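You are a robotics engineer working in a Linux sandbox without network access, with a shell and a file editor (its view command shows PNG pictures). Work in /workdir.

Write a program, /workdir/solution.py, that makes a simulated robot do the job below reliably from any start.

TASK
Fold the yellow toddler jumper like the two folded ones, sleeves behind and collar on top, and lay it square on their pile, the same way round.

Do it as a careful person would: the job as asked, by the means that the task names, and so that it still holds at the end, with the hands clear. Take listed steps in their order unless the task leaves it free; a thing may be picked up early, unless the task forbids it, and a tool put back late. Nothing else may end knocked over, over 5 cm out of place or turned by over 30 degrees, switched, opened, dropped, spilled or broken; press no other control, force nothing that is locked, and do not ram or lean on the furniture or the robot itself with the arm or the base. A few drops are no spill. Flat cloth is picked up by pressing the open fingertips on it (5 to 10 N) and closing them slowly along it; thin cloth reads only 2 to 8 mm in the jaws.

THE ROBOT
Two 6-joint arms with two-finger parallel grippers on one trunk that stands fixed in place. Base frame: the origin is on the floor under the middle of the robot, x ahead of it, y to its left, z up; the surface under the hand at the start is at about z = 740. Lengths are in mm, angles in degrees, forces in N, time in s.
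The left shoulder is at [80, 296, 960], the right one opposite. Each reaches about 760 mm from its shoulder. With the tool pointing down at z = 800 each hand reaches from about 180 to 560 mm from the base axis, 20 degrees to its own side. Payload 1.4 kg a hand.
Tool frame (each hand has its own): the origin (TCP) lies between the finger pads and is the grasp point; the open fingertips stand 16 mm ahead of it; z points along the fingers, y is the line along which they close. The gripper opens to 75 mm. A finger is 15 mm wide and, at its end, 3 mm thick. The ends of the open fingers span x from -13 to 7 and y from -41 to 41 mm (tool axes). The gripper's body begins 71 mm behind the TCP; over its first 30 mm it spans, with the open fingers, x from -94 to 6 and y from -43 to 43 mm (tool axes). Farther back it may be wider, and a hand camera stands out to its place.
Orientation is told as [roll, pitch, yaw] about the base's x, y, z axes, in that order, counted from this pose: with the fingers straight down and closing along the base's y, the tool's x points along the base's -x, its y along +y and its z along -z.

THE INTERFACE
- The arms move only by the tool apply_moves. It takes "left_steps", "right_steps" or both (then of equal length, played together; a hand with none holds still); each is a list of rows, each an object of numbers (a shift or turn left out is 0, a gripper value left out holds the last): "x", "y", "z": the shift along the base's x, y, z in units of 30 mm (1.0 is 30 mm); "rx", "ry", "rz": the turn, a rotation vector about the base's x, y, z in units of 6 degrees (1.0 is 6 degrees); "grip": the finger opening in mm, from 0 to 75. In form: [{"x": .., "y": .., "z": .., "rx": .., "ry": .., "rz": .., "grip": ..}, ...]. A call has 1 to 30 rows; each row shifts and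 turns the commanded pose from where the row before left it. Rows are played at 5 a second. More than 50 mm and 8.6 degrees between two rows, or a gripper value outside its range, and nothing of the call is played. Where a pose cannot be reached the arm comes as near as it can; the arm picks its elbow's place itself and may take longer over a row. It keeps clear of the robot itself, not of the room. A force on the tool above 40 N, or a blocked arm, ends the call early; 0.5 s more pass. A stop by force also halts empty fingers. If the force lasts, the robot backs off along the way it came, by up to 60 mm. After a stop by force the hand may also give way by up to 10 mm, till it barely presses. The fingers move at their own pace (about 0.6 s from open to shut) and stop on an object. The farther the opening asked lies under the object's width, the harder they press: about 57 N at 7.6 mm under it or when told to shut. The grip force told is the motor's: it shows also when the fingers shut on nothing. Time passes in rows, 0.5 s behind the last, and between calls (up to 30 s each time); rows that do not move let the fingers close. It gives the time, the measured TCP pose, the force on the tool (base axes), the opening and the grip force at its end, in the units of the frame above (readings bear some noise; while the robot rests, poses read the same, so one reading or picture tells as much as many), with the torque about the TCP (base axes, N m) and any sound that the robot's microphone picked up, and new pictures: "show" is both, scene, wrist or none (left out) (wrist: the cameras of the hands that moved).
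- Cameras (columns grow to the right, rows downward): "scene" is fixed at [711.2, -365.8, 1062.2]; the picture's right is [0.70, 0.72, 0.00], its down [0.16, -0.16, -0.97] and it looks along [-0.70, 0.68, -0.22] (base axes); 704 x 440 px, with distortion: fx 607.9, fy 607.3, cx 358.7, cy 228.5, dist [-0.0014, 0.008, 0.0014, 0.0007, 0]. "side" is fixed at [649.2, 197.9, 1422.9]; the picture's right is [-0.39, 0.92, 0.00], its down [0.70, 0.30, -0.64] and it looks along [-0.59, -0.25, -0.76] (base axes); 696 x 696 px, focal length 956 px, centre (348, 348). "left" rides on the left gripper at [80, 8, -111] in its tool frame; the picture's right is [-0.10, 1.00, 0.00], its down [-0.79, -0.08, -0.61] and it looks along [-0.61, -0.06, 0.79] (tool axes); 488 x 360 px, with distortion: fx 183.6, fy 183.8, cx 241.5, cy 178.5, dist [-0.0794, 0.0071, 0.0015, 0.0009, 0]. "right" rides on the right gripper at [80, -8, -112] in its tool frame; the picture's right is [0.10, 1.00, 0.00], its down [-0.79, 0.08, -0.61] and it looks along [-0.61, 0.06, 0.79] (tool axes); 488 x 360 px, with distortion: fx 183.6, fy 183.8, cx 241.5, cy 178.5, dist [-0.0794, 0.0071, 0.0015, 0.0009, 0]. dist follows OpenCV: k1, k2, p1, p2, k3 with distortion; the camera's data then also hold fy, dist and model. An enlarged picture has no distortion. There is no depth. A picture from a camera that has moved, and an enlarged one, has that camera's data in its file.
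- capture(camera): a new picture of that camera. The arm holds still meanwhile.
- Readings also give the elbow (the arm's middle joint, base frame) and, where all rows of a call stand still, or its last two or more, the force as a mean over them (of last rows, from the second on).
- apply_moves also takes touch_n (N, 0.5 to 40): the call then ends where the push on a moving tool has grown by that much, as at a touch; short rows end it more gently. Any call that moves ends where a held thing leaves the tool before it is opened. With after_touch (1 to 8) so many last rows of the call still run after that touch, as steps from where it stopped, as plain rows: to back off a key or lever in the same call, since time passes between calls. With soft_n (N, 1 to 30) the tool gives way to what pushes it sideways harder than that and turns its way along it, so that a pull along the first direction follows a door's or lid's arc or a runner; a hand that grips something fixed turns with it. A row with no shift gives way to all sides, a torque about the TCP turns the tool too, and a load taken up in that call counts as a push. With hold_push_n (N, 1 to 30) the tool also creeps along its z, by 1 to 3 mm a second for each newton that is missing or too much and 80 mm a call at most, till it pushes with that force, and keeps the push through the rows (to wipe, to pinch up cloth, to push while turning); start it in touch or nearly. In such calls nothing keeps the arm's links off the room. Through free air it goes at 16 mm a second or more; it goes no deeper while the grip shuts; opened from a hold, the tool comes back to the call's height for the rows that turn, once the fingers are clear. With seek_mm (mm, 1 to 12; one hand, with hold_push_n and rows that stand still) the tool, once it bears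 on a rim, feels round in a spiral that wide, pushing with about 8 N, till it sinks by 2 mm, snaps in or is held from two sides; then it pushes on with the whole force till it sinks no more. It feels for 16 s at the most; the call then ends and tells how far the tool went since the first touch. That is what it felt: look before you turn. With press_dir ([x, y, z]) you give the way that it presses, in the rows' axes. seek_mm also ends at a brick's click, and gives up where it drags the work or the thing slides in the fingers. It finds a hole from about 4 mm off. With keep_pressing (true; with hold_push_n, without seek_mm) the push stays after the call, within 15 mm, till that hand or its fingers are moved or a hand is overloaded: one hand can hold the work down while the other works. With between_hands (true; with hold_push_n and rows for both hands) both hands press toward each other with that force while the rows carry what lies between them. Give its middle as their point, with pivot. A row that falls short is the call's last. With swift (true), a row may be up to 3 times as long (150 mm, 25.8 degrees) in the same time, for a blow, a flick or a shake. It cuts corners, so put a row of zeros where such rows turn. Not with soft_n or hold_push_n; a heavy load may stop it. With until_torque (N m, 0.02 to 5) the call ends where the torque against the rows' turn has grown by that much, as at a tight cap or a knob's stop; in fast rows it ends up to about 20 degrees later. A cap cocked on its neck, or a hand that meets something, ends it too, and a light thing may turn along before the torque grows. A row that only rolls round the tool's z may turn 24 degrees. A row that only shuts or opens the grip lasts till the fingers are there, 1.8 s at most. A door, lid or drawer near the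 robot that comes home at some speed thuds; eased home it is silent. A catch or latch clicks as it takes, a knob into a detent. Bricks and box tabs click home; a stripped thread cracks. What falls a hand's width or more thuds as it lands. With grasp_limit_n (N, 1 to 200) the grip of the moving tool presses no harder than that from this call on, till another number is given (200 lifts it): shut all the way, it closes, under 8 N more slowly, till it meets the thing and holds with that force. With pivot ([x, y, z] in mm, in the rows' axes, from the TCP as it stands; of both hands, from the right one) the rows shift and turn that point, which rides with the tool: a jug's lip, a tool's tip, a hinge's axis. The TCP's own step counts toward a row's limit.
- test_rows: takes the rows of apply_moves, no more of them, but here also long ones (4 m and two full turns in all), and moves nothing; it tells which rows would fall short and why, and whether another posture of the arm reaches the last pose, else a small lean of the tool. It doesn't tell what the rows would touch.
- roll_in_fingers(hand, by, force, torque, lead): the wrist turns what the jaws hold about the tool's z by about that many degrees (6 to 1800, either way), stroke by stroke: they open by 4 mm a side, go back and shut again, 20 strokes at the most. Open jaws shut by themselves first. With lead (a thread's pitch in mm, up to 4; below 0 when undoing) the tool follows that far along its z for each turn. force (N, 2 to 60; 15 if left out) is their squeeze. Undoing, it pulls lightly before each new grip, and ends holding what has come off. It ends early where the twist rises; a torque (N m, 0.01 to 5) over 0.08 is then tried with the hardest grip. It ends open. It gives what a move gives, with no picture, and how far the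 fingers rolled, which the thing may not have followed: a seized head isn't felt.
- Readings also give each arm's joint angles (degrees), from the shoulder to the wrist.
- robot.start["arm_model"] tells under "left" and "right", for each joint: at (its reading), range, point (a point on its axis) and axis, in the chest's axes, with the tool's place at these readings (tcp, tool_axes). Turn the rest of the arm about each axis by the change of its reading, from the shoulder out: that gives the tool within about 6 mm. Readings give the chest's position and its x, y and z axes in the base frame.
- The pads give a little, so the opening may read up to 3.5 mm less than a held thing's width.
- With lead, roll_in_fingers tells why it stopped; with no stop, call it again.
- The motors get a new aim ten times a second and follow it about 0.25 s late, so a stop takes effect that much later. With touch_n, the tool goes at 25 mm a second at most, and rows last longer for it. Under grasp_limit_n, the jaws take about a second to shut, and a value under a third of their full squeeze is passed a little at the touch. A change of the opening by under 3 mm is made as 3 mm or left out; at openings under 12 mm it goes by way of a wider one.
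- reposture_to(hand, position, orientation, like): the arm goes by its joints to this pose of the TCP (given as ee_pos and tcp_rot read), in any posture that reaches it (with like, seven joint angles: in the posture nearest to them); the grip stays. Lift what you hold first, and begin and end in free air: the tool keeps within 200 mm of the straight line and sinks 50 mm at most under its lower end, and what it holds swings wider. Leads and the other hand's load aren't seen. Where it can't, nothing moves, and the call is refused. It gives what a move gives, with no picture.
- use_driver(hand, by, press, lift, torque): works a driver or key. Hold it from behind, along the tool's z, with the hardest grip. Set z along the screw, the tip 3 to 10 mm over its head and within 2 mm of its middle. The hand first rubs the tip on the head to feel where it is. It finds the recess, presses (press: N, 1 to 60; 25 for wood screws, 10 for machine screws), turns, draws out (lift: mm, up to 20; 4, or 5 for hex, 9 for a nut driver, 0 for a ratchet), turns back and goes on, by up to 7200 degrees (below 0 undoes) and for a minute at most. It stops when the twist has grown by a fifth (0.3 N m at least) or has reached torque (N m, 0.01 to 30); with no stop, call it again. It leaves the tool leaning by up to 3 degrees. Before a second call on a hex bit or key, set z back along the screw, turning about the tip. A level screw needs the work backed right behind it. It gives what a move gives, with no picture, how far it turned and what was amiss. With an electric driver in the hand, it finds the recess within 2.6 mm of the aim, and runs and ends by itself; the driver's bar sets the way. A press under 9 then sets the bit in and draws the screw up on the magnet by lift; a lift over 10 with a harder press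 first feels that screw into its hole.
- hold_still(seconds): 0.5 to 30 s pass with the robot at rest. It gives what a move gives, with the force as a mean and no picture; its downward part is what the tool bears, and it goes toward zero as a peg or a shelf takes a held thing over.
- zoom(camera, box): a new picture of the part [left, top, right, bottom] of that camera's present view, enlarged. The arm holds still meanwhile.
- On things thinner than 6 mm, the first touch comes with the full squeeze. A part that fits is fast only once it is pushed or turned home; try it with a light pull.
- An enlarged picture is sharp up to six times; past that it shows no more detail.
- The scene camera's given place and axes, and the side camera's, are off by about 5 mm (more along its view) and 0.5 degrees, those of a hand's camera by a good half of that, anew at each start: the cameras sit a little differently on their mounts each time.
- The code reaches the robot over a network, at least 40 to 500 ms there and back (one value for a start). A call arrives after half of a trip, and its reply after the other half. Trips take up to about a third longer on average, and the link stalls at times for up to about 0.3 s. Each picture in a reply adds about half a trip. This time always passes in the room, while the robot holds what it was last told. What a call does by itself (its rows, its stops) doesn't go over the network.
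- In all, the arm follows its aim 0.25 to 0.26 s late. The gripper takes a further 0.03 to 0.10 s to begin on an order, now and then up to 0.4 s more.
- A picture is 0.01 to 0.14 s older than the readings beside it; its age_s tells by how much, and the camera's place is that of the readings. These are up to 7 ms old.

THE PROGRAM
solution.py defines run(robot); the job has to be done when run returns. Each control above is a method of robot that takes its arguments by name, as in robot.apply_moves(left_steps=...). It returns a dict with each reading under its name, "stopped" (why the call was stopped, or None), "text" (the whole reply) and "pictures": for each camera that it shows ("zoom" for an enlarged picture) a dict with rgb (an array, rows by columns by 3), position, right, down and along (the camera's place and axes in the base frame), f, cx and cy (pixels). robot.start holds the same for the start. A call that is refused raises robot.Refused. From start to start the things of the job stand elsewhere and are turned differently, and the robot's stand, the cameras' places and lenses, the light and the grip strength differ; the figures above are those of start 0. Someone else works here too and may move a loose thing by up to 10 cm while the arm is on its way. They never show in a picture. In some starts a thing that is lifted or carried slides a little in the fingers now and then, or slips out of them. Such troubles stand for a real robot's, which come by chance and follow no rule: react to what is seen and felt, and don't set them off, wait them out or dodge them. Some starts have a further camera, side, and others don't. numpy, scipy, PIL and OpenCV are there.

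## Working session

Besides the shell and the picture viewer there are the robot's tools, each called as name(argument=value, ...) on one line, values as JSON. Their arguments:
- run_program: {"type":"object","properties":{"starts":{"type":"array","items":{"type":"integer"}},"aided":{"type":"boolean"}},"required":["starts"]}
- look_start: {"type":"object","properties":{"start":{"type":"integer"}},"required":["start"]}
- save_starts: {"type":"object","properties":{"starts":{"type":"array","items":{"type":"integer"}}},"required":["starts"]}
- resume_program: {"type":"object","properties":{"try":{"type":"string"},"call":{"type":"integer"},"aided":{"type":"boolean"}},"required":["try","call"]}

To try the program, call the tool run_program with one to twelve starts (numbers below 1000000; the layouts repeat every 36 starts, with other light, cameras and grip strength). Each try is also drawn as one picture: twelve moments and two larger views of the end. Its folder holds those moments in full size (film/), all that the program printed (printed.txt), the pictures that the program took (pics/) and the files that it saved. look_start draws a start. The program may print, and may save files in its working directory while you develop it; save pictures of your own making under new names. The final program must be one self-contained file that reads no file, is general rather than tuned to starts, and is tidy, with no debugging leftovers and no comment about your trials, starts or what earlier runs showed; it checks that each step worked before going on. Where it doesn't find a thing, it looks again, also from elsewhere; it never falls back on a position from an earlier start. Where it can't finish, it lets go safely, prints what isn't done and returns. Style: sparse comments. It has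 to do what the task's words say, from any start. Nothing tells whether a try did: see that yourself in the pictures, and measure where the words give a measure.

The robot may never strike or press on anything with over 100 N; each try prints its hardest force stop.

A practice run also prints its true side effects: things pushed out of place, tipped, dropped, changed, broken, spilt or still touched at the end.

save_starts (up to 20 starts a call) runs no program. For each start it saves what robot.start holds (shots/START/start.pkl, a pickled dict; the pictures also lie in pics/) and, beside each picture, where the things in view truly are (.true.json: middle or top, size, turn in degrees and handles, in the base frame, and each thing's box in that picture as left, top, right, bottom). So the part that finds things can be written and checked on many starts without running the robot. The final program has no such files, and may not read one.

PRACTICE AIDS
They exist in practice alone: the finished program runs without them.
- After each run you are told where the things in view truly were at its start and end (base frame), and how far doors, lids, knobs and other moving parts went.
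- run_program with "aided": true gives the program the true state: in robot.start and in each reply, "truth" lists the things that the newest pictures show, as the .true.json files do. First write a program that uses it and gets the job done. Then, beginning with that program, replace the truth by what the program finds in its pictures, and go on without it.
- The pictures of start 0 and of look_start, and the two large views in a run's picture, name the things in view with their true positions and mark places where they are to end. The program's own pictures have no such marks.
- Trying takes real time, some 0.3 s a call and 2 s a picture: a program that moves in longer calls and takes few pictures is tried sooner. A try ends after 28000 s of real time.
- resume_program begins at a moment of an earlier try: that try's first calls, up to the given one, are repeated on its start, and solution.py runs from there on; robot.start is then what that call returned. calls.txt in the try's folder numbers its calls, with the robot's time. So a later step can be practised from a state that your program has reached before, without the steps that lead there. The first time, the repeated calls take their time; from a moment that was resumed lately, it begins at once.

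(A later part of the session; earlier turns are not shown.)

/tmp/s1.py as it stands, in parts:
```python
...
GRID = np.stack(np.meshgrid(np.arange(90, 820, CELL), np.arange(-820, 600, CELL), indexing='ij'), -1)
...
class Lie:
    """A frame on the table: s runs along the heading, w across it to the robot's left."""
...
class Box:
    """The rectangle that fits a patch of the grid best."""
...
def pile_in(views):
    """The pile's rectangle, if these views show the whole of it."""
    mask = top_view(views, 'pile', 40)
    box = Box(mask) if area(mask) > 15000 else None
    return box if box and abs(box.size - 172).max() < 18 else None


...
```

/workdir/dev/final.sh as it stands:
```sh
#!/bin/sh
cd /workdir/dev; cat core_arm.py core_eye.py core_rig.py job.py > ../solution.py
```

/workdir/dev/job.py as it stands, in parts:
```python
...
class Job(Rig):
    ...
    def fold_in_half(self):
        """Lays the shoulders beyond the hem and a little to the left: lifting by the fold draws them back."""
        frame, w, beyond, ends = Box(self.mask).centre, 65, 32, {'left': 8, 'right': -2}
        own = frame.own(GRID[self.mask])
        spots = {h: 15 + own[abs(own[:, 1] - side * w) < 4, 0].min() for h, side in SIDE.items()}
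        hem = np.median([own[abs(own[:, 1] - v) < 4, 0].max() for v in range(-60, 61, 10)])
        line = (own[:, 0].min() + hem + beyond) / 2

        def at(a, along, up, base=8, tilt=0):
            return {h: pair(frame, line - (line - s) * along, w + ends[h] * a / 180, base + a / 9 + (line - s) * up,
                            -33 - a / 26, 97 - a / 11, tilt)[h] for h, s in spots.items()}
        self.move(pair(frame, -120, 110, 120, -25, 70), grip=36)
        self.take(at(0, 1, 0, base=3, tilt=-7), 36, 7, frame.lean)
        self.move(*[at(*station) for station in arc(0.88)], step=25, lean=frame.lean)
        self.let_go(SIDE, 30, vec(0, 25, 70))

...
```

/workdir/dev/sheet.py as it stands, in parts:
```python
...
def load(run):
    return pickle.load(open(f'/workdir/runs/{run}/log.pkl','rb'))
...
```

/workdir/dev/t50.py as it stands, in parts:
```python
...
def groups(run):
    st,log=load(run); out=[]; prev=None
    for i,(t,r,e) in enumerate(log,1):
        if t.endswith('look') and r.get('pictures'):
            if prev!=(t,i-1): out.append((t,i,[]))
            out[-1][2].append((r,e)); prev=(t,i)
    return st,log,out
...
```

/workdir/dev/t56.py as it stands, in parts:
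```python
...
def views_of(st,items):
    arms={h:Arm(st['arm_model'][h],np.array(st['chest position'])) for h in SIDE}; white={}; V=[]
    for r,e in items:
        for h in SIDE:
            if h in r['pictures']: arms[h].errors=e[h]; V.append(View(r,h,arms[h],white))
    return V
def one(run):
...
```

```bash
cd /workdir/dev; cat build.sh rep.sh; cat tv.py; ls ../; ls ../runs 2>/dev/null | tail
```

```text
#!/bin/sh
cd /workdir/dev; cat core_arm.py core_eye.py core_rig.py job.py devwrap.py vary.py > ../solution.py
#!/bin/bash
# rep.sh RUN starts
N=$1; S=$2
python3 tv.py $N $S survey:2 230 1.4 7 c; cp ../v/a.png ../v/b.png
python3 tv.py $N $S survey:3 220 1.35 7 c; cp ../v/a.png ../v/c.png
python3 tv.py $N $S check_pile 150 0.92
for s in ${S//,/ }; do echo $s $(grep "NOTE" ../runs/${N}_start$s/log.txt | grep "variant\|held fold\|widths\|turn in\|pinch\|cuff\|packet\|clamp\|on pile\|STOP\|NOTE end\|FAIL" | sed 's/NOTE //; s/{.*//; s/pinch /p/; s/widths //; s/turn in //; s/, /,/g; s/middle //' | tail -n +1 | awk '!(/^\[\[/ && !seen++)' | tr '\n' ';' | cut -c1-760); done
"""tv.py RUN starts tag[:index] halfwidth scale [height] -> calibrated ortho mosaics of runs of consecutive look calls"""
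import sys,pickle,glob
from sheet import tile,label,load,bright,fit
exec(open('core_arm.py').read()+open('core_eye.py').read())
def groups(run):
    st,log=load(run); out=[]; prev=None
    for i,(t,r,e) in enumerate(log,1):
        if t.endswith('look') and r.get('pictures'):
            if prev!=(t,i-1): out.append((t,i,[]))
            out[-1][2].append((r,e)); prev=(t,i)
    return st,out
def ortho(st,items,height,half,scale,xr=(170,690),yc=None,overlay=True):
    arms={h:Arm(st['arm_model'][h],np.array(st['chest position'])) for h in SIDE}; white={}; views=[]
    acc=np.zeros(GRID.shape[:2]+(3,)); best=np.zeros(GRID.shape[:2])
    for r,e in items:
        for h in SIDE:
            if h in r['pictures']:
                arms[h].errors=np.r_[e[h],0,0,0][:15]; v=View(r,h,arms[h],white); views.append((v,r['pictures'][h]['rgb']/white[h]*190))
    m=top_view([v for v,_ in views],'jumper',height)
    P=GRID[m] if m.any() else GRID.reshape(-1,2)
    yc=(P[:,1].min()+P[:,1].max())/2 if yc is None else yc
    if xr is None: c=(P[:,0].min()+P[:,0].max())/2; xr=(c-half,c+half)
    xs=np.arange(xr[1],xr[0],-scale); ys=np.arange(yc+half,yc-half,-scale)
    G=globals()['GRID']; globals()['GRID']=np.stack(np.meshgrid(xs,ys,indexing='ij'),-1)
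    acc=np.zeros(GRID.shape[:2]+(3,)); best=np.zeros(GRID.shape[:2])
    for v,rgb in views:
        seen,steep=v.sample(np.dstack([rgb,v.known|ndimage.binary_closing(v.known,iterations=4)]),TABLE+height); w=(seen[...,3]>0.99)*steep
        k=w>best; acc[k]=seen[...,:3][k]; best=np.maximum(best,w)
    globals()['GRID']=G
    a=np.clip(acc,0,255).astype(np.uint8)
    for x in range(100,900,100):
        i=int((xr[1]-x)/scale); cv2.line(a,(0,i),(12,i),(0,90,255),1); cv2.putText(a,str(x),(14,i+4),0,0.4,(0,90,255),1)
    for y in range(-900,900,100):
        j=int((yc+half-y)/scale); cv2.line(a,(j,0),(j,12),(0,90,255),1); cv2.putText(a,str(y),(j+2,22),0,0.4,(0,90,255),1)
    if overlay:
        for x,y in rim_of(m)[::3]: cv2.circle(a,(int((yc+half-y)/scale),int((xr[1]-x)/scale)),0,(255,0,0),-1)
    return a
if __name__=='__main__':
    n,starts,tags=sys.argv[1],sys.argv[2].split(','),sys.argv[3].split(',')
    half,scale=float(sys.argv[4]),float(sys.argv[5]); height=float(sys.argv[6]) if len(sys.argv)>6 else 5
    ims=[]
    for s in starts:
        st,gs=groups(f'{n}_start{s}')
        for tag in tags:
            tag,_,k=tag.partition(':'); sel=[g for g in gs if tag in g[0]]
            if k: sel=sel[int(k):][:1]
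            for t,i,items in sel:
                small=any(w in t for w in('packet','pile'))
                ims.append(label(ortho(st,items,68 if 'check_pile' in t else 18 if 'packet' in t else height,half,scale,None if small or len(sys.argv)>7 else (170,690)),f'{s} #{i} {t.split("/")[0]}'))
    tile(ims,1990)
dev
pics
runs
shots
solution.py
start0
v
040_start518
040_start519
040_start520
040_start521
040_start522
040_start523
040_start524
040_start525
040_start526
040_start527
```

```bash
cd /workdir/dev; S=516,517,518,519,520,521,522,523,524,525,526,527; ./rep.sh 040 $S 2>&1 | tail -15; cat t56.py t57.py; python3 t56.py 040; python3 t57.py 040
```

```text
520
grep: ../runs/040_start521/log.txt: No such file or directory
521
grep: ../runs/040_start522/log.txt: No such file or directory
522
grep: ../runs/040_start523/log.txt: No such file or directory
523
grep: ../runs/040_start524/log.txt: No such file or directory
524
grep: ../runs/040_start525/log.txt: No such file or directory
525
grep: ../runs/040_start526/log.txt: No such file or directory
526
grep: ../runs/040_start527/log.txt: No such file or directory
527
# masks after flip, of the last strip, of the packet and on the pile for many runs -> masks.pkl
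import sys,glob,pickle,os
exec(open('tv.py').read().split("if __name__")[0])
def views_of(st,items):
    arms={h:Arm(st['arm_model'][h],np.array(st['chest position'])) for h in SIDE}; white={}; V=[]
    for r,e in items:
        for h in SIDE:
            if h in r['pictures']: arms[h].errors=e[h]; V.append(View(r,h,arms[h],white))
    return V
def one(run):
    try: st,gs=groups(run)
    except Exception as e: return run,None
    sv=[g for g in gs if 'survey' in g[0]]; out={'surveys':[]}
    for t,i,items in sv[2:]:
        V=views_of(st,items); m=top_view(V,'jumper',8); out['surveys'].append(m if Box(m).size.max()>260 else top_view(V,'jumper',18))
    g=[g for g in gs if 'check_pile' in g[0]]
    if g: out['pile']=top_view(views_of(st,g[-1][2]),'jumper',68)
    return run,out
if __name__=='__main__':
    from multiprocessing import Pool
    D=pickle.load(open('masks.pkl','rb')) if os.path.exists('masks.pkl') else {}
    runs=[os.path.basename(p) for n in sys.argv[1].split(',') for p in sorted(glob.glob(f'../runs/{n}_start*'))]
    D.update(Pool(2).map(one,[r for r in runs if r not in D])); pickle.dump(D,open('masks.pkl','wb'))
import sys,pickle
exec(open('core_arm.py').read()+open('core_eye.py').read())
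D=pickle.load(open('masks.pkl','rb'))
def W(m,lie,ss): 
    own=lie.own(GRID[m]); return [[int((g*own[abs(own[:,0]-s)<7,1]).max(initial=0)) for s in ss] for g in (1,-1)]
for run,d in sorted(D.items()):
    if not d or run[:3] not in sys.argv[1]: continue
    long=[m for m in d['surveys'] if Box(m).size.max()>260]; pk=[m for m in d['surveys'] if Box(m).size.max()<=260]
    lie,_=fit_body(long[0],12); l2,_=fit_body(long[-1],lie.heading)
    b,p=Box(pk[0]),Box(d['pile'])
    f=lambda w:'|'.join(' '.join('%3d'%x for x in r) for r in w)
    print(run[:3],run[9:],'%4.1f'%lie.heading,f(W(long[0],lie,(160,185,260,310))),' strip %4.1f'%l2.heading,f(W(long[-1],lie,(50,110,170,260,340))),'pk %.0f %.0f pile %.0f %.0f'%(b.size[1],b.sticks_out,p.size[1],p.sticks_out))
040 516  7.1 207 205 180 162|189 191 168 154  strip  7.6  80  78  79  86  94| 98  89  83  87 101 pk 195 11 pile 191 10
040 517 10.1 207 213 189 174|190 197 173 158  strip  9.4  87  84  83  88  94| 86  86  85  80  79 pk 186 9 pile 180 6
040 518 10.8 194 202 190 172|198 202 180 163  strip  9.8  93  86  87  94  94| 81  82  85  93  97 pk 202 6 pile 190 7
040 519 11.7 202 207 176 160|197 200 178 162  strip 11.7  97  84  83  86  92| 88  86  86  80  78 pk 181 10 pile 178 8
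040 520 11.0 192 188 166 158|191 194 174 155  strip 11.6  88  83  83  86  89| 90  85  82  85  84 pk 184 12 pile 184 6
040 521 10.5 212 219 201 184|190 187 164 153  strip 10.0  78  82  85  87  93| 82  80  81  83  89 pk 186 9 pile 179 8
040 522 10.8 203 210 194 178|200 204 180 163  strip 10.2  94  85  83  82  89| 85  85  84  79  80 pk 182 9 pile 180 8
040 523 10.2 209 213 184 162|198 202 199 176  strip 10.8  90  81  82  86  94| 85  88  85  85  91 pk 193 10 pile 184 10
040 524 11.7 193 201 174 162|194 195 176 168  strip 11.5  94  83  78  84  90| 82  81  80  79  78 pk 180 9 pile 173 7
040 525 10.7 203 211 189 175|191 194 175 166  strip 11.9  90  85  84  86  95| 88  83  82  83  86 pk 190 10 pile 186 10
040 526 11.9 197 201 177 164|194 200 178 164  strip 12.8  79  81  81  89  98| 87  85  84  81  80 pk 187 6 pile 187 8
040 527 11.7 186 185 165 155|209 213 206 181  strip 12.0  78  78  80  86  92| 91  89  89  91 100 pk 205 8 pile 189 10
```

View /workdir/v/a.png

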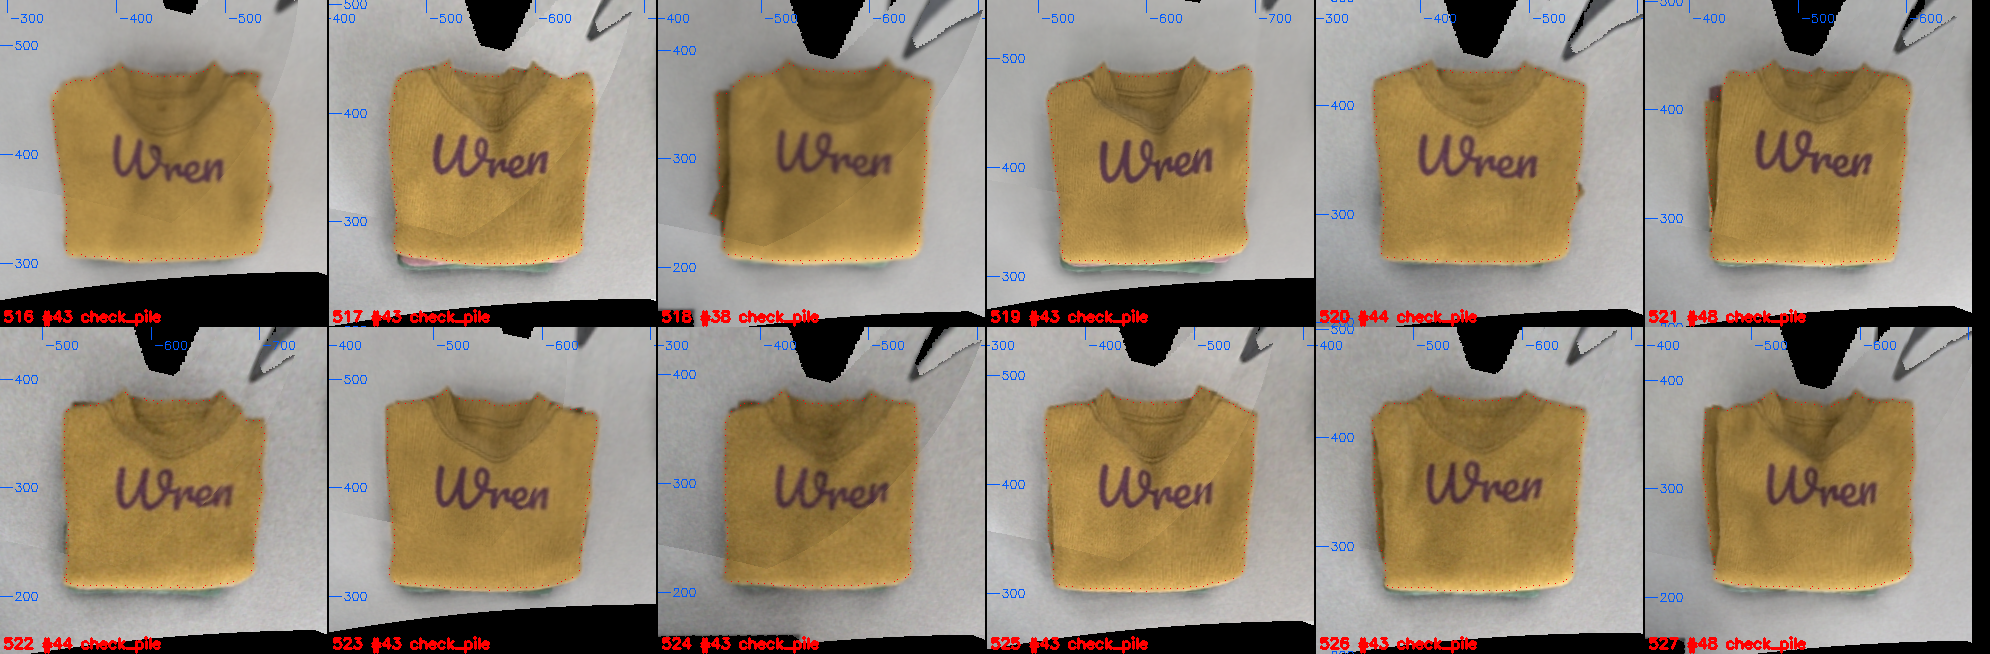

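```bash
cd /workdir; ls runs/040_start518 runs/040_start518/film | head -40; cat runs/040_start518/printed.txt; ls runs/040_start518/pics | tail -5; cat runs/040_start518/calls.txt | tail -5; cat dev/t58.py | head -40; ls dev | tail -30
```

```text
runs/040_start518:
calls.txt
film
film.png
log.pkl
pics
printed.txt
solution.py

runs/040_start518/film:
00_0s.png
01_23s.png
02_45s.png
03_63s.png
04_81s.png
05_105s.png
06_119s.png
07_144s.png
08_174s.png
09_209s.png
10_245s.png
11_276s.png
The fold measures 186 x 204 mm, and its edges lie within 11 mm of those of the pile.
The jumper lies folded on the pile.
107_right.png
130_right.json
130_right.png
131_right.json
131_right.png
97 266.5 s apply_moves
98 267.0 s test_rows
99 268.6 s apply_moves
100 273.2 s apply_moves
101 275.5 s apply_moves
import sys,pickle
exec(open('tv.py').read().split("if __name__")[0])
ims=[]
for run in sys.argv[1].split(','):
    run=run.replace('_','_start'); st,gs=groups(run); sv=[g for g in gs if 'survey' in g[0]]
    ims.append(label(ortho(st,sv[2][2],5,230,1.4,None),run+' flip'))
    for t,i,items in [g for g in gs if 'held' in g[0] or ('turn_in' in g[0] and 'approach' not in g[0])][:2]:
        r=items[0][0]; h=list(r['pictures'])[0]; a=bright(r['pictures'][h]['rgb'],150)[::-1,::-1]; ims.append(label(cv2.resize(a[0:360,40:448].copy(),(373,329)),h))
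    ims.append(label(ortho(st,sv[3][2],7,230,1.4,None),'strip'))
tile(ims,1420)
t54.py
t55.py
t56.py
t57.py
t58.py
t59.py
t6.py
t60.py
t61.py
t62.py
t63.py
t7.py
t8.py
t9.py
tl.py
tops.py
tv.py
vary.py
vary_032.py
vary_036.py
vary_039.py
views.pkl
views6.pkl
vis.py
x1.py
x2.py
x3.py
x4.py
x5.py
xtail.py
```

```bash
cd /workdir/dev; cat > t64.py <<'EOF'
import sys,pickle,glob
exec(open('tv.py').read().split("if __name__")[0])
D=pickle.load(open('masks.pkl','rb'))
def prof(m):
    b=Box(m); own=b.centre.own(GRID[m])
    # frame from the near edge
    ws=np.arange(-60,61,10); near=[own[abs(own[:,1]-w)<4,0].min() for w in ws]
    slope=np.polyfit(ws,near,1)[0]
    fr=Lie(*b.centre.origin,b.centre.yaw-np.degrees(np.arctan(slope)))
    own=fr.own(GRID[m]); s0=own[:,0].min()
    E=[(own[abs(own[:,0]-s0-s)<6,1].max(),own[abs(own[:,0]-s0-s)<6,1].min()) for s in (25,90,150)]
    mid=sum(E[0])/2
    ws=np.arange(-76,77,2.); top=np.array([own[abs(own[:,1]-w)<1.5,0].max(initial=-999) for w in ws])
    top=ndimage.gaussian_filter1d(top,1); top=top-ndimage.grey_opening(top,17)
    L=(ws>18)&(ws<66); R=(ws<-18)&(ws>-66)
    tips=ws[L][top[L].argmax()],ws[R][top[R].argmax()]
    return np.r_[np.ravel(E)-mid,np.mean(tips)-mid,np.mean(tips),tips[0]-tips[1]]
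A=[]
for run,d in sorted(D.items()):
    if not d or run[:3] not in sys.argv[1] or 'pile' not in d: continue
    pk=[m for m in d['surveys'] if Box(m).size.max()<=260]
    a,b=prof(pk[0]),prof(d['pile']); A.append(np.r_[a,b])
    print(run[:3],run[9:],' '.join('%4.0f'%x for x in a),' | ',' '.join('%4.0f'%x for x in b))
A=np.array(A); print('med    ',' '.join('%4.0f'%x for x in np.median(A,0)[:9]),' | ',' '.join('%4.0f'%x for x in np.median(A,0)[9:]))
EOF
python3 t64.py 037,039,040; python3 - <<'EOF'
import pickle
D=pickle.load(open('/workdir/dev/masks.pkl','rb')); print(sorted({k[:3] for k in D}))
EOF
```

```text
037 504   92  -92   94 -100   93  -89   13   14   88  |    88  -88   90  -96   90 -100   -1    1   90
037 505   95  -95   95  -94   95  -88   15   14   88  |    90  -90   94  -97   97 -102    2    3   90
037 506   97  -97   98 -101   97  -97   12   12   76  |    91  -91   96  -98   94 -104   -8   -5   90
037 507   94  -94   97  -99   99  -83    6    6   60  |    92  -92   95  -93   94  -99   -4   -3   78
037 508   91  -91   93  -96   92  -95    3    4   80  |    88  -88   91  -97   88 -100  -15  -11   82
037 509   96  -96   98  -97  100  -90   12   12   76  |    91  -91   98  -94  105  -99    2    0   88
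037 510   96  -96   95  -99   98  -99    2    4   76  |    91  -91   91  -97   91  -95   -7   -4   80
037 511  111 -111  108 -127  104  -83   11   15   86  |    95  -95   96 -114   94  -98   -1    6   80
037 512   91  -91   94 -102   93  -97    9   11   86  |    86  -86   96  -97  101  -95    0    1   86
037 513   92  -92   91  -95   93  -87    2    3   86  |    90  -90   86  -99   84 -102  -14   -9   86
037 514   91  -91   86  -89   95  -85   -5   -6  116  |    86  -86   90  -96   93 -100   -1    2   88
037 515   93  -93   94  -98   97  -85    7    6   88  |    89  -89   95  -93  101  -97   -0    0   84
040 516   95  -95   99  -99  105  -99   13   13   82  |    90  -90   95  -97  100  -92   -5   -3   86
040 517   92  -92   94  -98   95  -81   10   10   84  |    86  -86   90  -90   91  -95    2    2   80
040 518   99  -99  104 -102   92  -85   13   12   76  |    90  -90   93  -97   94 -102  -17  -16   88
040 519   90  -90   92  -92   94  -81    8    8   84  |    86  -86   87  -91   90  -96   -2    0   84
040 520   92  -92   89  -94   97  -89    4    5   94  |    86  -86   88  -96   93  -99   -1    3   90
040 521   90  -90   93  -95   83  -79    5    5   66  |    86  -86   88  -90   91  -95  -11  -10   84
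040 522   91  -91   85  -95   92  -89   -5   -3   98  |    86  -86   85  -95   87  -96  -13  -10   88
040 523   95  -95   94 -102   94 -102    8   11   82  |    87  -87   87  -97   89 -103   -8   -4   84
040 524   91  -91   89  -92   92  -79   11   11   86  |    85  -85   85  -87   85  -91   -9   -7   82
040 525   92  -92   97  -95   99  -84    8    6   88  |    88  -88   90  -96   92 -102  -10   -7   90
040 526   92  -92   96  -94   90  -79   16   15   78  |    87  -87   95  -91   96  -98   -0   -1   90
040 527   98  -98  106 -105  109  -95   12   10   84  |    92  -92   99  -87  100  -90    0   -4   76
med       92  -92   94  -97   95  -87    9   10   84  |    88  -88   91  -96   93  -99   -3   -3   86
['033', '034', '035', '036', '037', '039', '040']
```

```bash
cd /workdir/dev; cat > t65.py <<'EOF'
import sys,pickle,glob,json
exec(open('t56.py').read().split("def one(run)")[0])
D=pickle.load(open('masks.pkl','rb'))
A=[]
for run,d in sorted(D.items()):
    if not d or run[:3] not in sys.argv[1] or 'pile' not in d: continue
    st,gs=groups(run)
    g=[g for g in gs if 'find_pile' in g[0]]
    if not g: print(run,[x[0] for x in gs][-6:]); continue
    p=pile_in(views_of(st,g[-1][2]))
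    own=p.centre.own(GRID[d['pile']]); b=Box(d['pile'])
    r=np.r_[own.min(0)[0],own.max(0)[0],own.max(0)[1],own.min(0)[1],p.centre.own(b.centre.origin),b.centre.yaw-p.centre.yaw,p.size]
    A.append(r); print(run,np.round(r,0))
print(np.round(np.median(A,0),1)); print(np.round(np.std(A,0),1))
EOF
python3 t65.py 037,040; cat /workdir/shots/518/*scene*.true.json | head -60
```

```text
037_start504 ['other/look', 'survey/look', 'other/look', 'survey/look', 'other/look', 'check_pile/look']
037_start505 ['other/look', 'survey/look', 'other/look', 'survey/look', 'other/look', 'check_pile/look']
037_start506 ['held/look', 'survey/look', 'other/look', 'survey/look', 'other/look', 'check_pile/look']
037_start507 ['other/look', 'survey/look', 'other/look', 'survey/look', 'other/look', 'check_pile/look']
037_start508 ['held/look', 'survey/look', 'other/look', 'survey/look', 'other/look', 'check_pile/look']
037_start509 ['held/look', 'survey/look', 'other/look', 'survey/look', 'other/look', 'check_pile/look']
037_start510 ['held/look', 'survey/look', 'other/look', 'survey/look', 'other/look', 'check_pile/look']
037_start511 ['held/look', 'survey/look', 'other/look', 'survey/look', 'other/look', 'check_pile/look']
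037_start512 ['other/look', 'survey/look', 'other/look', 'survey/look', 'other/look', 'check_pile/look']
037_start513 ['other/look', 'survey/look', 'other/look', 'survey/look', 'other/look', 'check_pile/look']
037_start514 ['other/look', 'survey/look', 'other/look', 'survey/look', 'other/look', 'check_pile/look']
037_start515 ['other/look', 'survey/look', 'other/look', 'survey/look', 'other/look', 'check_pile/look']
040_start516 ['held/look', 'survey/look', 'other/look', 'survey/look', 'other/look', 'check_pile/look']
040_start517 ['other/look', 'survey/look', 'other/look', 'survey/look', 'other/look', 'check_pile/look']
040_start518 ['held/look', 'survey/look', 'other/look', 'survey/look', 'other/look', 'check_pile/look']
040_start519 ['other/look', 'survey/look', 'other/look', 'survey/look', 'other/look', 'check_pile/look']
040_start520 ['held/look', 'survey/look', 'other/look', 'survey/look', 'other/look', 'check_pile/look']
040_start521 ['other/look', 'survey/look', 'other/look', 'survey/look', 'other/look', 'check_pile/look']
040_start522 ['other/look', 'survey/look', 'other/look', 'survey/look', 'other/look', 'check_pile/look']
040_start523 ['other/look', 'survey/look', 'other/look', 'survey/look', 'other/look', 'check_pile/look']
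040_start524 ['other/look', 'survey/look', 'other/look', 'survey/look', 'other/look', 'check_pile/look']
040_start525 ['held/look', 'survey/look', 'other/look', 'survey/look', 'other/look', 'check_pile/look']
040_start526 ['other/look', 'survey/look', 'other/look', 'survey/look', 'other/look', 'check_pile/look']
040_start527 ['other/look', 'survey/look', 'other/look', 'survey/look', 'other/look', 'check_pile/look']
nan
nan
numpy/_core/fromnumeric.py:3860: RuntimeWarning: Mean of empty slice.
  return _methods._mean(a, axis=axis, dtype=dtype,
numpy/_core/_methods.py:144: RuntimeWarning: invalid value encountered in scalar divide
  ret = ret.dtype.type(ret / rcount)
numpy/_core/_methods.py:222: RuntimeWarning: Degrees of freedom <= 0 for slice
  ret = _var(a, axis=axis, dtype=dtype, out=out, ddof=ddof,
numpy/_core/_methods.py:180: RuntimeWarning: invalid value encountered in divide
  arrmean = um.true_divide(arrmean, div, out=arrmean,
numpy/_core/_methods.py:214: RuntimeWarning: invalid value encountered in scalar divide
  ret = ret.dtype.type(ret / rcount)
cat: '/workdir/shots/518/*scene*.true.json': No such file or directory
```

```bash
cd /workdir/dev; sed -i "s/g=\[g for g in gs if 'find_pile' in g\[0\]\]/last=max(i for i,g in enumerate(gs) if 'survey' in g[0]); g=gs[last+1:last+2]/; s/p=pile_in(views_of(st,g\[-1\]\[2\]))/p=pile_in(views_of(st,g[-1][2][:2]))/" t65.py; python3 t65.py 037,040
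```

```text
Traceback (most recent call last):
  File "/workdir/dev/t65.py", line 11, in <module>
    own=p.centre.own(GRID[d['pile']]); b=Box(d['pile'])
        ^^^^^^^^
AttributeError: 'NoneType' object has no attribute 'centre'
```

```bash
cd /workdir/dev; cat relog.py; python3 - <<'EOF'
exec(open('t56.py').read().split("def one(run)")[0])
st,gs=groups('040_start518')
for t,i,items in gs: print(t,i,[(list(r['pictures']),np.round(r['pictures'][list(r['pictures'])[-1]]['position'])) for r,e in items][-3:])
EOF
```

```text
# relog.py RUN starts: rebuilds a log.pkl (pictures, joint angles, calibration) for tries of the final build
import sys,glob,json,pickle,os
from PIL import Image
from multiprocessing import Pool
exec(open('core_arm.py').read()+open('core_eye.py').read())
def one(s):
    run=f'../runs/{sys.argv[1]}_start{s}'; st=pickle.load(open(f'../shots/{s}/start.pkl','rb'))
    arms={h:Arm(st['arm_model'][h],np.array(st['chest position'])) for h in SIDE}; mount={}
    for h in SIDE:
        pic=st['pictures'][h]; R=rpy(*st[h+'_tcp_rot']); mount[h]=(R.T@(np.array(pic['position'])-st[h+'_ee_pos']),R.T@np.c_[pic['right'],pic['down'],pic['along']])
    res={}
    for f in sorted(glob.glob(run+'/pics/*.png')):
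        k,h=os.path.basename(f)[:-4].split('_'); k=int(k)
        if not k or h not in SIDE: continue
        c=json.load(open(f[:-3]+'json')); c['rgb']=np.array(Image.open(f).convert('RGB'))
        u,_,v=np.linalg.svd(np.c_[c['right'],c['down'],c['along']]@mount[h][1].T); R=u@v; tip=np.array(c['position'])-R@mount[h][0]+R@TIP
        q=arms[h].inverse(tip,R)
        if q is None: continue
        r=res.setdefault(k,{'pictures':{},'k':k}); r['pictures'][h]=c; r[h+'_joint angles']=np.insert(np.degrees(q),2,0); r[h+'_tip']=tip
    res=list(res.values()); white={}
    views=[View(r,h,arms[h],white) for r in res[:9] for h in r['pictures']]
    middle=GRID[top_view(views,'jumper',2)].mean(0)
    lie,miss=calibrate(views,fit_lie(edge_points(views,'jumper',4),Lie(*middle+(185,0),180)),list(arms.values()))
    e={h:a.errors.copy() for h,a in arms.items()}; log=[]; n=0
    stations=np.array([(330,125,945),(455,200,930),(505,115,890)])
    for i,r in enumerate(res):
        near='left_tip' in r and np.linalg.norm(stations-r['left_tip'],axis=1).min()<30
        tag='check_pile/look' if i>=len(res)-2 else 'survey/look' if near else 'held/look' if len(r['pictures'])==1 and r[list(r['pictures'])[0]+'_tip'][2]<800 else 'other/look'
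        n=n+1 if tag=='survey/look' else 0
        log.append((tag,r,e))
        if n==3: log.append(('gap',{},e)); n=0
    pickle.dump((st,log),open(run+'/log.pkl','wb')); return s,lie.numbers.round(1),round(miss,1),len(res)
if __name__=='__main__':
    for x in Pool(4).map(one,sys.argv[2].split(',')): print(*x)
survey/look 1 [(['left', 'right'], array([ 247., -132., 1074.])), (['left', 'right'], array([ 370., -207., 1056.])), (['left', 'right'], array([ 424., -194.,  996.]))]
other/look 5 [(['left', 'right'], array([ 547., -306.,  936.])), (['left', 'right'], array([ 454., -165.,  896.])), (['left', 'right'], array([ 232., -448.,  936.]))]
survey/look 12 [(['left', 'right'], array([ 238., -128., 1068.])), (['left', 'right'], array([ 364., -204., 1055.])), (['left', 'right'], array([ 416., -187.,  998.]))]
other/look 16 [(['left', 'right'], array([ 442., -315.,  867.]))]
survey/look 17 [(['left', 'right'], array([ 236., -129., 1066.])), (['left', 'right'], array([ 364., -203., 1054.])), (['left', 'right'], array([ 417., -187.,  998.]))]
other/look 21 [(['left', 'right'], array([ 242., -304., 1031.]))]
held/look 22 [(['left'], array([339.,  15., 898.]))]
other/look 23 [(['left', 'right'], array([ 381., -201.,  935.]))]
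held/look 24 [(['right'], array([329., -18., 900.]))]
survey/look 25 [(['left', 'right'], array([ 238., -129., 1066.])), (['left', 'right'], array([ 362., -204., 1052.])), (['left', 'right'], array([ 416., -186.,  996.]))]
other/look 29 [(['left', 'right'], array([ 310., -206.,  882.]))]
survey/look 30 [(['left', 'right'], array([ 418., -186.,  990.])), (['left', 'right'], array([ 363., -203., 1049.])), (['left', 'right'], array([ 236., -127., 1066.]))]
other/look 34 [(['right'], array([ 163., -455., 1014.])), (['left', 'right'], array([412.,  50., 952.])), (['right'], array([ 281., -505., 1086.]))]
check_pile/look 38 [(['right'], array([ 194., -545., 1115.])), (['right'], array([ 254., -516., 1085.]))]
```

```bash
cd /workdir/dev; ls ../shots/518 ../shots/518/pics; python3 -c "
import json,glob
for f in glob.glob('../shots/518/**/*.true.json',recursive=True): print(f, json.dumps(json.load(open(f)))[:900])"; ls ../runs/040_start518/pics | tr '\n' ' '
```

```text
../shots/518:
pics
start.pkl

../shots/518/pics:
000_left.json
000_left.png
000_left.true.json
000_right.json
000_right.png
000_right.true.json
000_scene.json
000_scene.png
000_scene.true.json
000_side.json
000_side.png
000_side.true.json
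../shots/518/pics/000_side.true.json {"time_s": 0.0, "things": [{"name": "yellow toddler jumper", "centre": [363.0, -50.0, 742.0], "corners": [[262.0, -404.0, 742.0], [448.0, -297.0, 741.0], [448.0, 197.0, 741.0], [262.0, 304.0, 742.0]], "top_z": 750.0, "own_corners": [[262.0, 303.0, 746.0], [262.0, -403.0, 746.0], [505.0, -214.0, 741.0], [505.0, 114.0, 741.0]], "lies_open": 1.0, "neck": [546.0, -50.0, 742.0], "box": [0, 386, 696, 696]}, {"name": "folded toddler jumper", "centre": [302.0, -554.0, 778.0], "size": [184.0, 183.0, 26.0], "yaw": -89.0, "tilt": 0, "foot_top_z": [766.0, 791.0]}, {"name": "folded toddler jumper", "centre": [296.0, -547.0, 753.0], "size": [184.0, 183.0, 26.0], "yaw": -91.0, "tilt": 0, "foot_top_z": [739.0, 767.0]}]}
../shots/518/pics/000_scene.true.json {"time_s": 0.0, "things": [{"name": "yellow toddler jumper", "centre": [363.0, -50.0, 742.0], "corners": [[262.0, -404.0, 742.0], [448.0, -297.0, 741.0], [448.0, 197.0, 741.0], [262.0, 304.0, 742.0]], "top_z": 750.0, "own_corners": [[262.0, 303.0, 746.0], [262.0, -403.0, 746.0], [505.0, -214.0, 741.0], [505.0, 114.0, 741.0]], "lies_open": 1.0, "neck": [546.0, -50.0, 742.0], "box": [294, 288, 651, 459]}, {"name": "folded toddler jumper", "centre": [302.0, -554.0, 778.0], "size": [184.0, 183.0, 26.0], "yaw": -89.0, "tilt": 0, "foot_top_z": [766.0, 791.0]}, {"name": "folded toddler jumper", "centre": [296.0, -547.0, 753.0], "size": [184.0, 183.0, 26.0], "yaw": -91.0, "tilt": 0, "foot_top_z": [739.0, 767.0]}]}
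../shots/518/pics/000_right.true.json {"time_s": 0.0, "things": [{"name": "yellow toddler jumper", "centre": [363.0, -50.0, 742.0], "corners": [[262.0, -404.0, 742.0], [448.0, -297.0, 741.0], [448.0, 197.0, 741.0], [262.0, 304.0, 742.0]], "top_z": 750.0, "own_corners": [[262.0, 303.0, 746.0], [262.0, -403.0, 746.0], [505.0, -214.0, 741.0], [505.0, 114.0, 741.0]], "lies_open": 1.0, "neck": [546.0, -50.0, 742.0], "box": [88, -10, 504, 201]}, {"name": "folded toddler jumper", "centre": [302.0, -554.0, 778.0], "size": [184.0, 183.0, 26.0], "yaw": -89.0, "tilt": 0, "foot_top_z": [766.0, 791.0], "box": [-17, -17, 98, 130]}, {"name": "folded toddler jumper", "centre": [296.0, -547.0, 753.0], "size": [184.0, 183.0, 26.0], "yaw": -91.0, "tilt": 0, "foot_top_z": [739.0, 767.0], "box": [22, -14, 106, 121]}]}
../shots/518/pics/000_left.true.json {"time_s": 0.0, "things": [{"name": "yellow toddler jumper", "centre": [363.0, -50.0, 742.0], "corners": [[262.0, -404.0, 742.0], [448.0, -297.0, 741.0], [448.0, 197.0, 741.0], [262.0, 304.0, 742.0]], "top_z": 750.0, "own_corners": [[262.0, 303.0, 746.0], [262.0, -403.0, 746.0], [505.0, -214.0, 741.0], [505.0, 114.0, 741.0]], "lies_open": 1.0, "neck": [546.0, -50.0, 742.0], "box": [-10, -5, 414, 198]}, {"name": "folded toddler jumper", "centre": [302.0, -554.0, 778.0], "size": [184.0, 183.0, 26.0], "yaw": -89.0, "tilt": 0, "foot_top_z": [766.0, 791.0], "box": [-18, 124, 11, 161]}, {"name": "folded toddler jumper", "centre": [296.0, -547.0, 753.0], "size": [184.0, 183.0, 26.0], "yaw": -91.0, "tilt": 0, "foot_top_z": [739.0, 767.0], "box": [-18, 100, 23, 153]}]}
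000_left.json 000_left.png 000_right.json 000_right.png 000_scene.json 000_scene.png 000_side.json 000_side.png 001_left.json 001_left.png 001_right.json 001_right.png 002_left.json 002_left.png 002_right.json 002_right.png 003_left.json 003_left.png 003_right.json 003_right.png 005_left.json 005_left.png 005_right.json 005_right.png 006_left.json 006_left.png 006_right.json 006_right.png 008_left.json 008_left.png 008_right.json 008_right.png 009_left.json 009_left.png 009_right.json 009_right.png 011_left.json 011_left.png 011_right.json 011_right.png 012_left.json 012_left.png 012_right.json 012_right.png 014_left.json 014_left.png 014_right.json 014_right.png 025_left.json 025_left.png 025_right.json 025_right.png 027_left.json 027_left.png 027_right.json 027_right.png 028_left.json 028_left.png 028_right.json 028_right.png 030_left.json 030_left.png 030_right.json 030_right.png 046_left.json 046_left.png 046_right.json 046_right.png 047_left.json 047_left.png 047_right.json 047_right.png 049_left.json 049_left.png 049_right.json 049_right.png 050_left.json 050_left.png 050_right.json 050_right.png 058_left.json 058_left.png 064_left.json 064_left.png 064_right.json 064_right.png 071_right.json 071_right.png 076_left.json 076_left.png 076_right.json 076_right.png 077_left.json 077_left.png 077_right.json 077_right.png 079_left.json 079_left.png 079_right.json 079_right.png 081_left.json 081_left.png 081_right.json 081_right.png 091_left.json 091_left.png 091_right.json 091_right.png 093_left.json 093_left.png 093_right.json 093_right.png 094_left.json 094_left.png 094_right.json 094_right.png 096_right.json 096_right.png 098_right.json 098_right.png 100_left.json 100_left.png 100_right.json 100_right.png 107_right.json 107_right.png 130_right.json 130_right.png 131_right.json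 131_right.png 
```

```bash
cd /workdir/dev; cat > t65.py <<'EOF'
import sys,pickle,glob,json
exec(open('t56.py').read().split("def one(run)")[0])
D=pickle.load(open('masks.pkl','rb'))
A=[]
for run,d in sorted(D.items()):
    if not d or run[:3] not in sys.argv[1] or 'pile' not in d: continue
    st,gs=groups(run)
    last=max(i for i,g in enumerate(gs) if 'survey' in g[0])
    items=[x for g in gs[last+1:-1] for x in g[2] if list(x[0]['pictures'])==['right']][:-1]
    p=pile_in(views_of(st,items))
    if p is None: print(run,'none',len(items)); continue
    T=[t for f in glob.glob(f'../shots/{run[9:]}/pics/*.true.json') for t in json.load(open(f))['things'] if t['name'].startswith('folded') and t['centre'][2]>770][0]
    own=p.centre.own(GRID[d['pile']]); b=Box(d['pile'])
    r=np.r_[own.min(0)[0],own.max(0)[0],own.max(0)[1],own.min(0)[1],p.centre.own(b.centre.origin),b.centre.yaw-p.centre.yaw,p.centre.origin-T['centre'][:2]]
    A.append(r); print(run,np.round(r,0))
print(np.round(np.median(A,0),1)); print(np.round(np.std(A,0),1))
EOF
python3 t65.py 037,040
```

```text
037_start504 none 0
037_start505 [-89.  94. 106. -92.  -0.   5.   3.  -5.   4.]
037_start506 [ -94.   90.   97. -105.   -5.   -4.    0.   -8.   -1.]
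037_start507 [-84.  97.  99. -96.   5.   2.  -0.  -8.   1.]
037_start508 [ -90.   89.   88. -105.   -3.   -7.   -3.   -5.    0.]
037_start509 [-100.   85.  105.  -99.  -11.    3.   -3.   -4.   -4.]
037_start510 [-84. 100.  91. -97.   4.  -2.  -0. -12.  -1.]
037_start511 [ -95.   89.  110. -109.   -7.    7.   -1.   -2.   -2.]
037_start512 [-93.  90. 114. -88.  -3.   7.   6.  -4.  -0.]
037_start513 [ -89.   95.   88. -102.   -1.   -6.   -1.   -3.    1.]Traceback (most recent call last):
  File "/workdir/dev/t65.py", line 12, in <module>
    T=[t for f in glob.glob(f'../shots/{run[9:]}/pics/*.true.json') for t in json.load(open(f))['things'] if t['name'].startswith('folded') and t['centre'][2]>770][0]
      ~~~~~~~~~~~~~~~~~~~~~~~~~~~~~~~~~~~~~~~~~~~~~~~~~~~~~~~~~~~~~~~~~~~~~~~~~~~~~~~~~~~~~~~~~~~~~~~~~~~~~~~~~~~~~~~~~~~~~~~~~~~~~~~~~~~~~~~~~~~~~~~~~~~~~~~~~~~~~^^^
IndexError: list index out of range
```

```bash
cd /workdir/dev; sed -i "s/>770\]\[0\]/>770]; T=T[0] if T else {'centre':[*p.centre.origin]}/" t65.py; python3 t65.py 037,040
```

```text
037_start504 none 0
037_start505 [-89.  94. 106. -92.  -0.   5.   3.  -5.   4.]
037_start506 [ -94.   90.   97. -105.   -5.   -4.    0.   -8.   -1.]
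037_start507 [-84.  97.  99. -96.   5.   2.  -0.  -8.   1.]
037_start508 [ -90.   89.   88. -105.   -3.   -7.   -3.   -5.    0.]
037_start509 [-100.   85.  105.  -99.  -11.    3.   -3.   -4.   -4.]
037_start510 [-84. 100.  91. -97.   4.  -2.  -0. -12.  -1.]
037_start511 [ -95.   89.  110. -109.   -7.    7.   -1.   -2.   -2.]
037_start512 [-93.  90. 114. -88.  -3.   7.   6.  -4.  -0.]
037_start513 [ -89.   95.   88. -102.   -1.   -6.   -1.   -3.    1.]
037_start514 [-94.  88.  97. -95.  -5.  -2.   3.   0.   0.]
037_start515 [-89.  95. 103. -95.  -1.   2.  -1.  -3.   3.]
040_start516 [-97.  84. 105. -97. -10.   3.   1.   0.   0.]
040_start517 [ -87.   98.   88. -101.    2.   -4.   -3.   -3.   -0.]
040_start518 [ -90.   94.  101. -101.   -0.   -1.   -0.   -8.   -1.]
040_start519 [-89.  95.  93. -94.  -0.  -1.   2.  -1.   0.]
040_start520 [-89.  93.  96. -97.  -1.  -1.  -1.  -7.   0.]
040_start521 [ -91.   96.   87. -100.   -1.   -4.   -1.   -4.    1.]
040_start522 [ -87.   93.   86. -100.   -1.   -6.   -0.   -7.   -1.]
040_start523 [ -92.   92.   93. -100.   -4.   -0.   -1.   -4.    3.]
040_start524 [-92.  89.  89. -90.  -5.   1.  -2.  -6.  -1.]
040_start525 [ -94.   91.   90. -104.   -6.   -6.    0.    0.    0.]
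040_start526 [ -89.   96.   91. -106.   -1.   -4.   -1.   -3.    1.]
040_start527 [-89.  93.  98. -94.  -2.   2.   0.  -5.  -0.]
[-89.7  93.2  95.6 -99.3  -1.2  -0.7  -0.5  -4.3   0. ]
[3.7 4.  7.8 5.2 3.8 4.  2.  3.  1.5]
```

```bash
cd /workdir/dev; sed -i "s/{'left': 8, 'right': -2}/{'left': 11, 'right': -5}/" job.py; ./final.sh; diff sol_040.py ../solution.py; cp ../solution.py sol_041.py; python3 fake.py 0 2>&1 | tail -5
```

```text
776c776
<         frame, w, beyond, ends = Box(self.mask).centre, 65, 32, {'left': 8, 'right': -2}
---
>         frame, w, beyond, ends = Box(self.mask).centre, 65, 32, {'left': 11, 'right': -5}
start 0
  hands close 73 ['apply_moves', 'play', 'move', 'turn_in', 'sides_in', 'until', 'fold_sides', 'run', '<module>'] [327. 286. 925.] [ 450. -118.  925.]
The fold measures 194 x 186 mm, and its edges lie within 10 mm of those of the pile.
The jumper lies folded on the pile.
  time 231 calls 94
```

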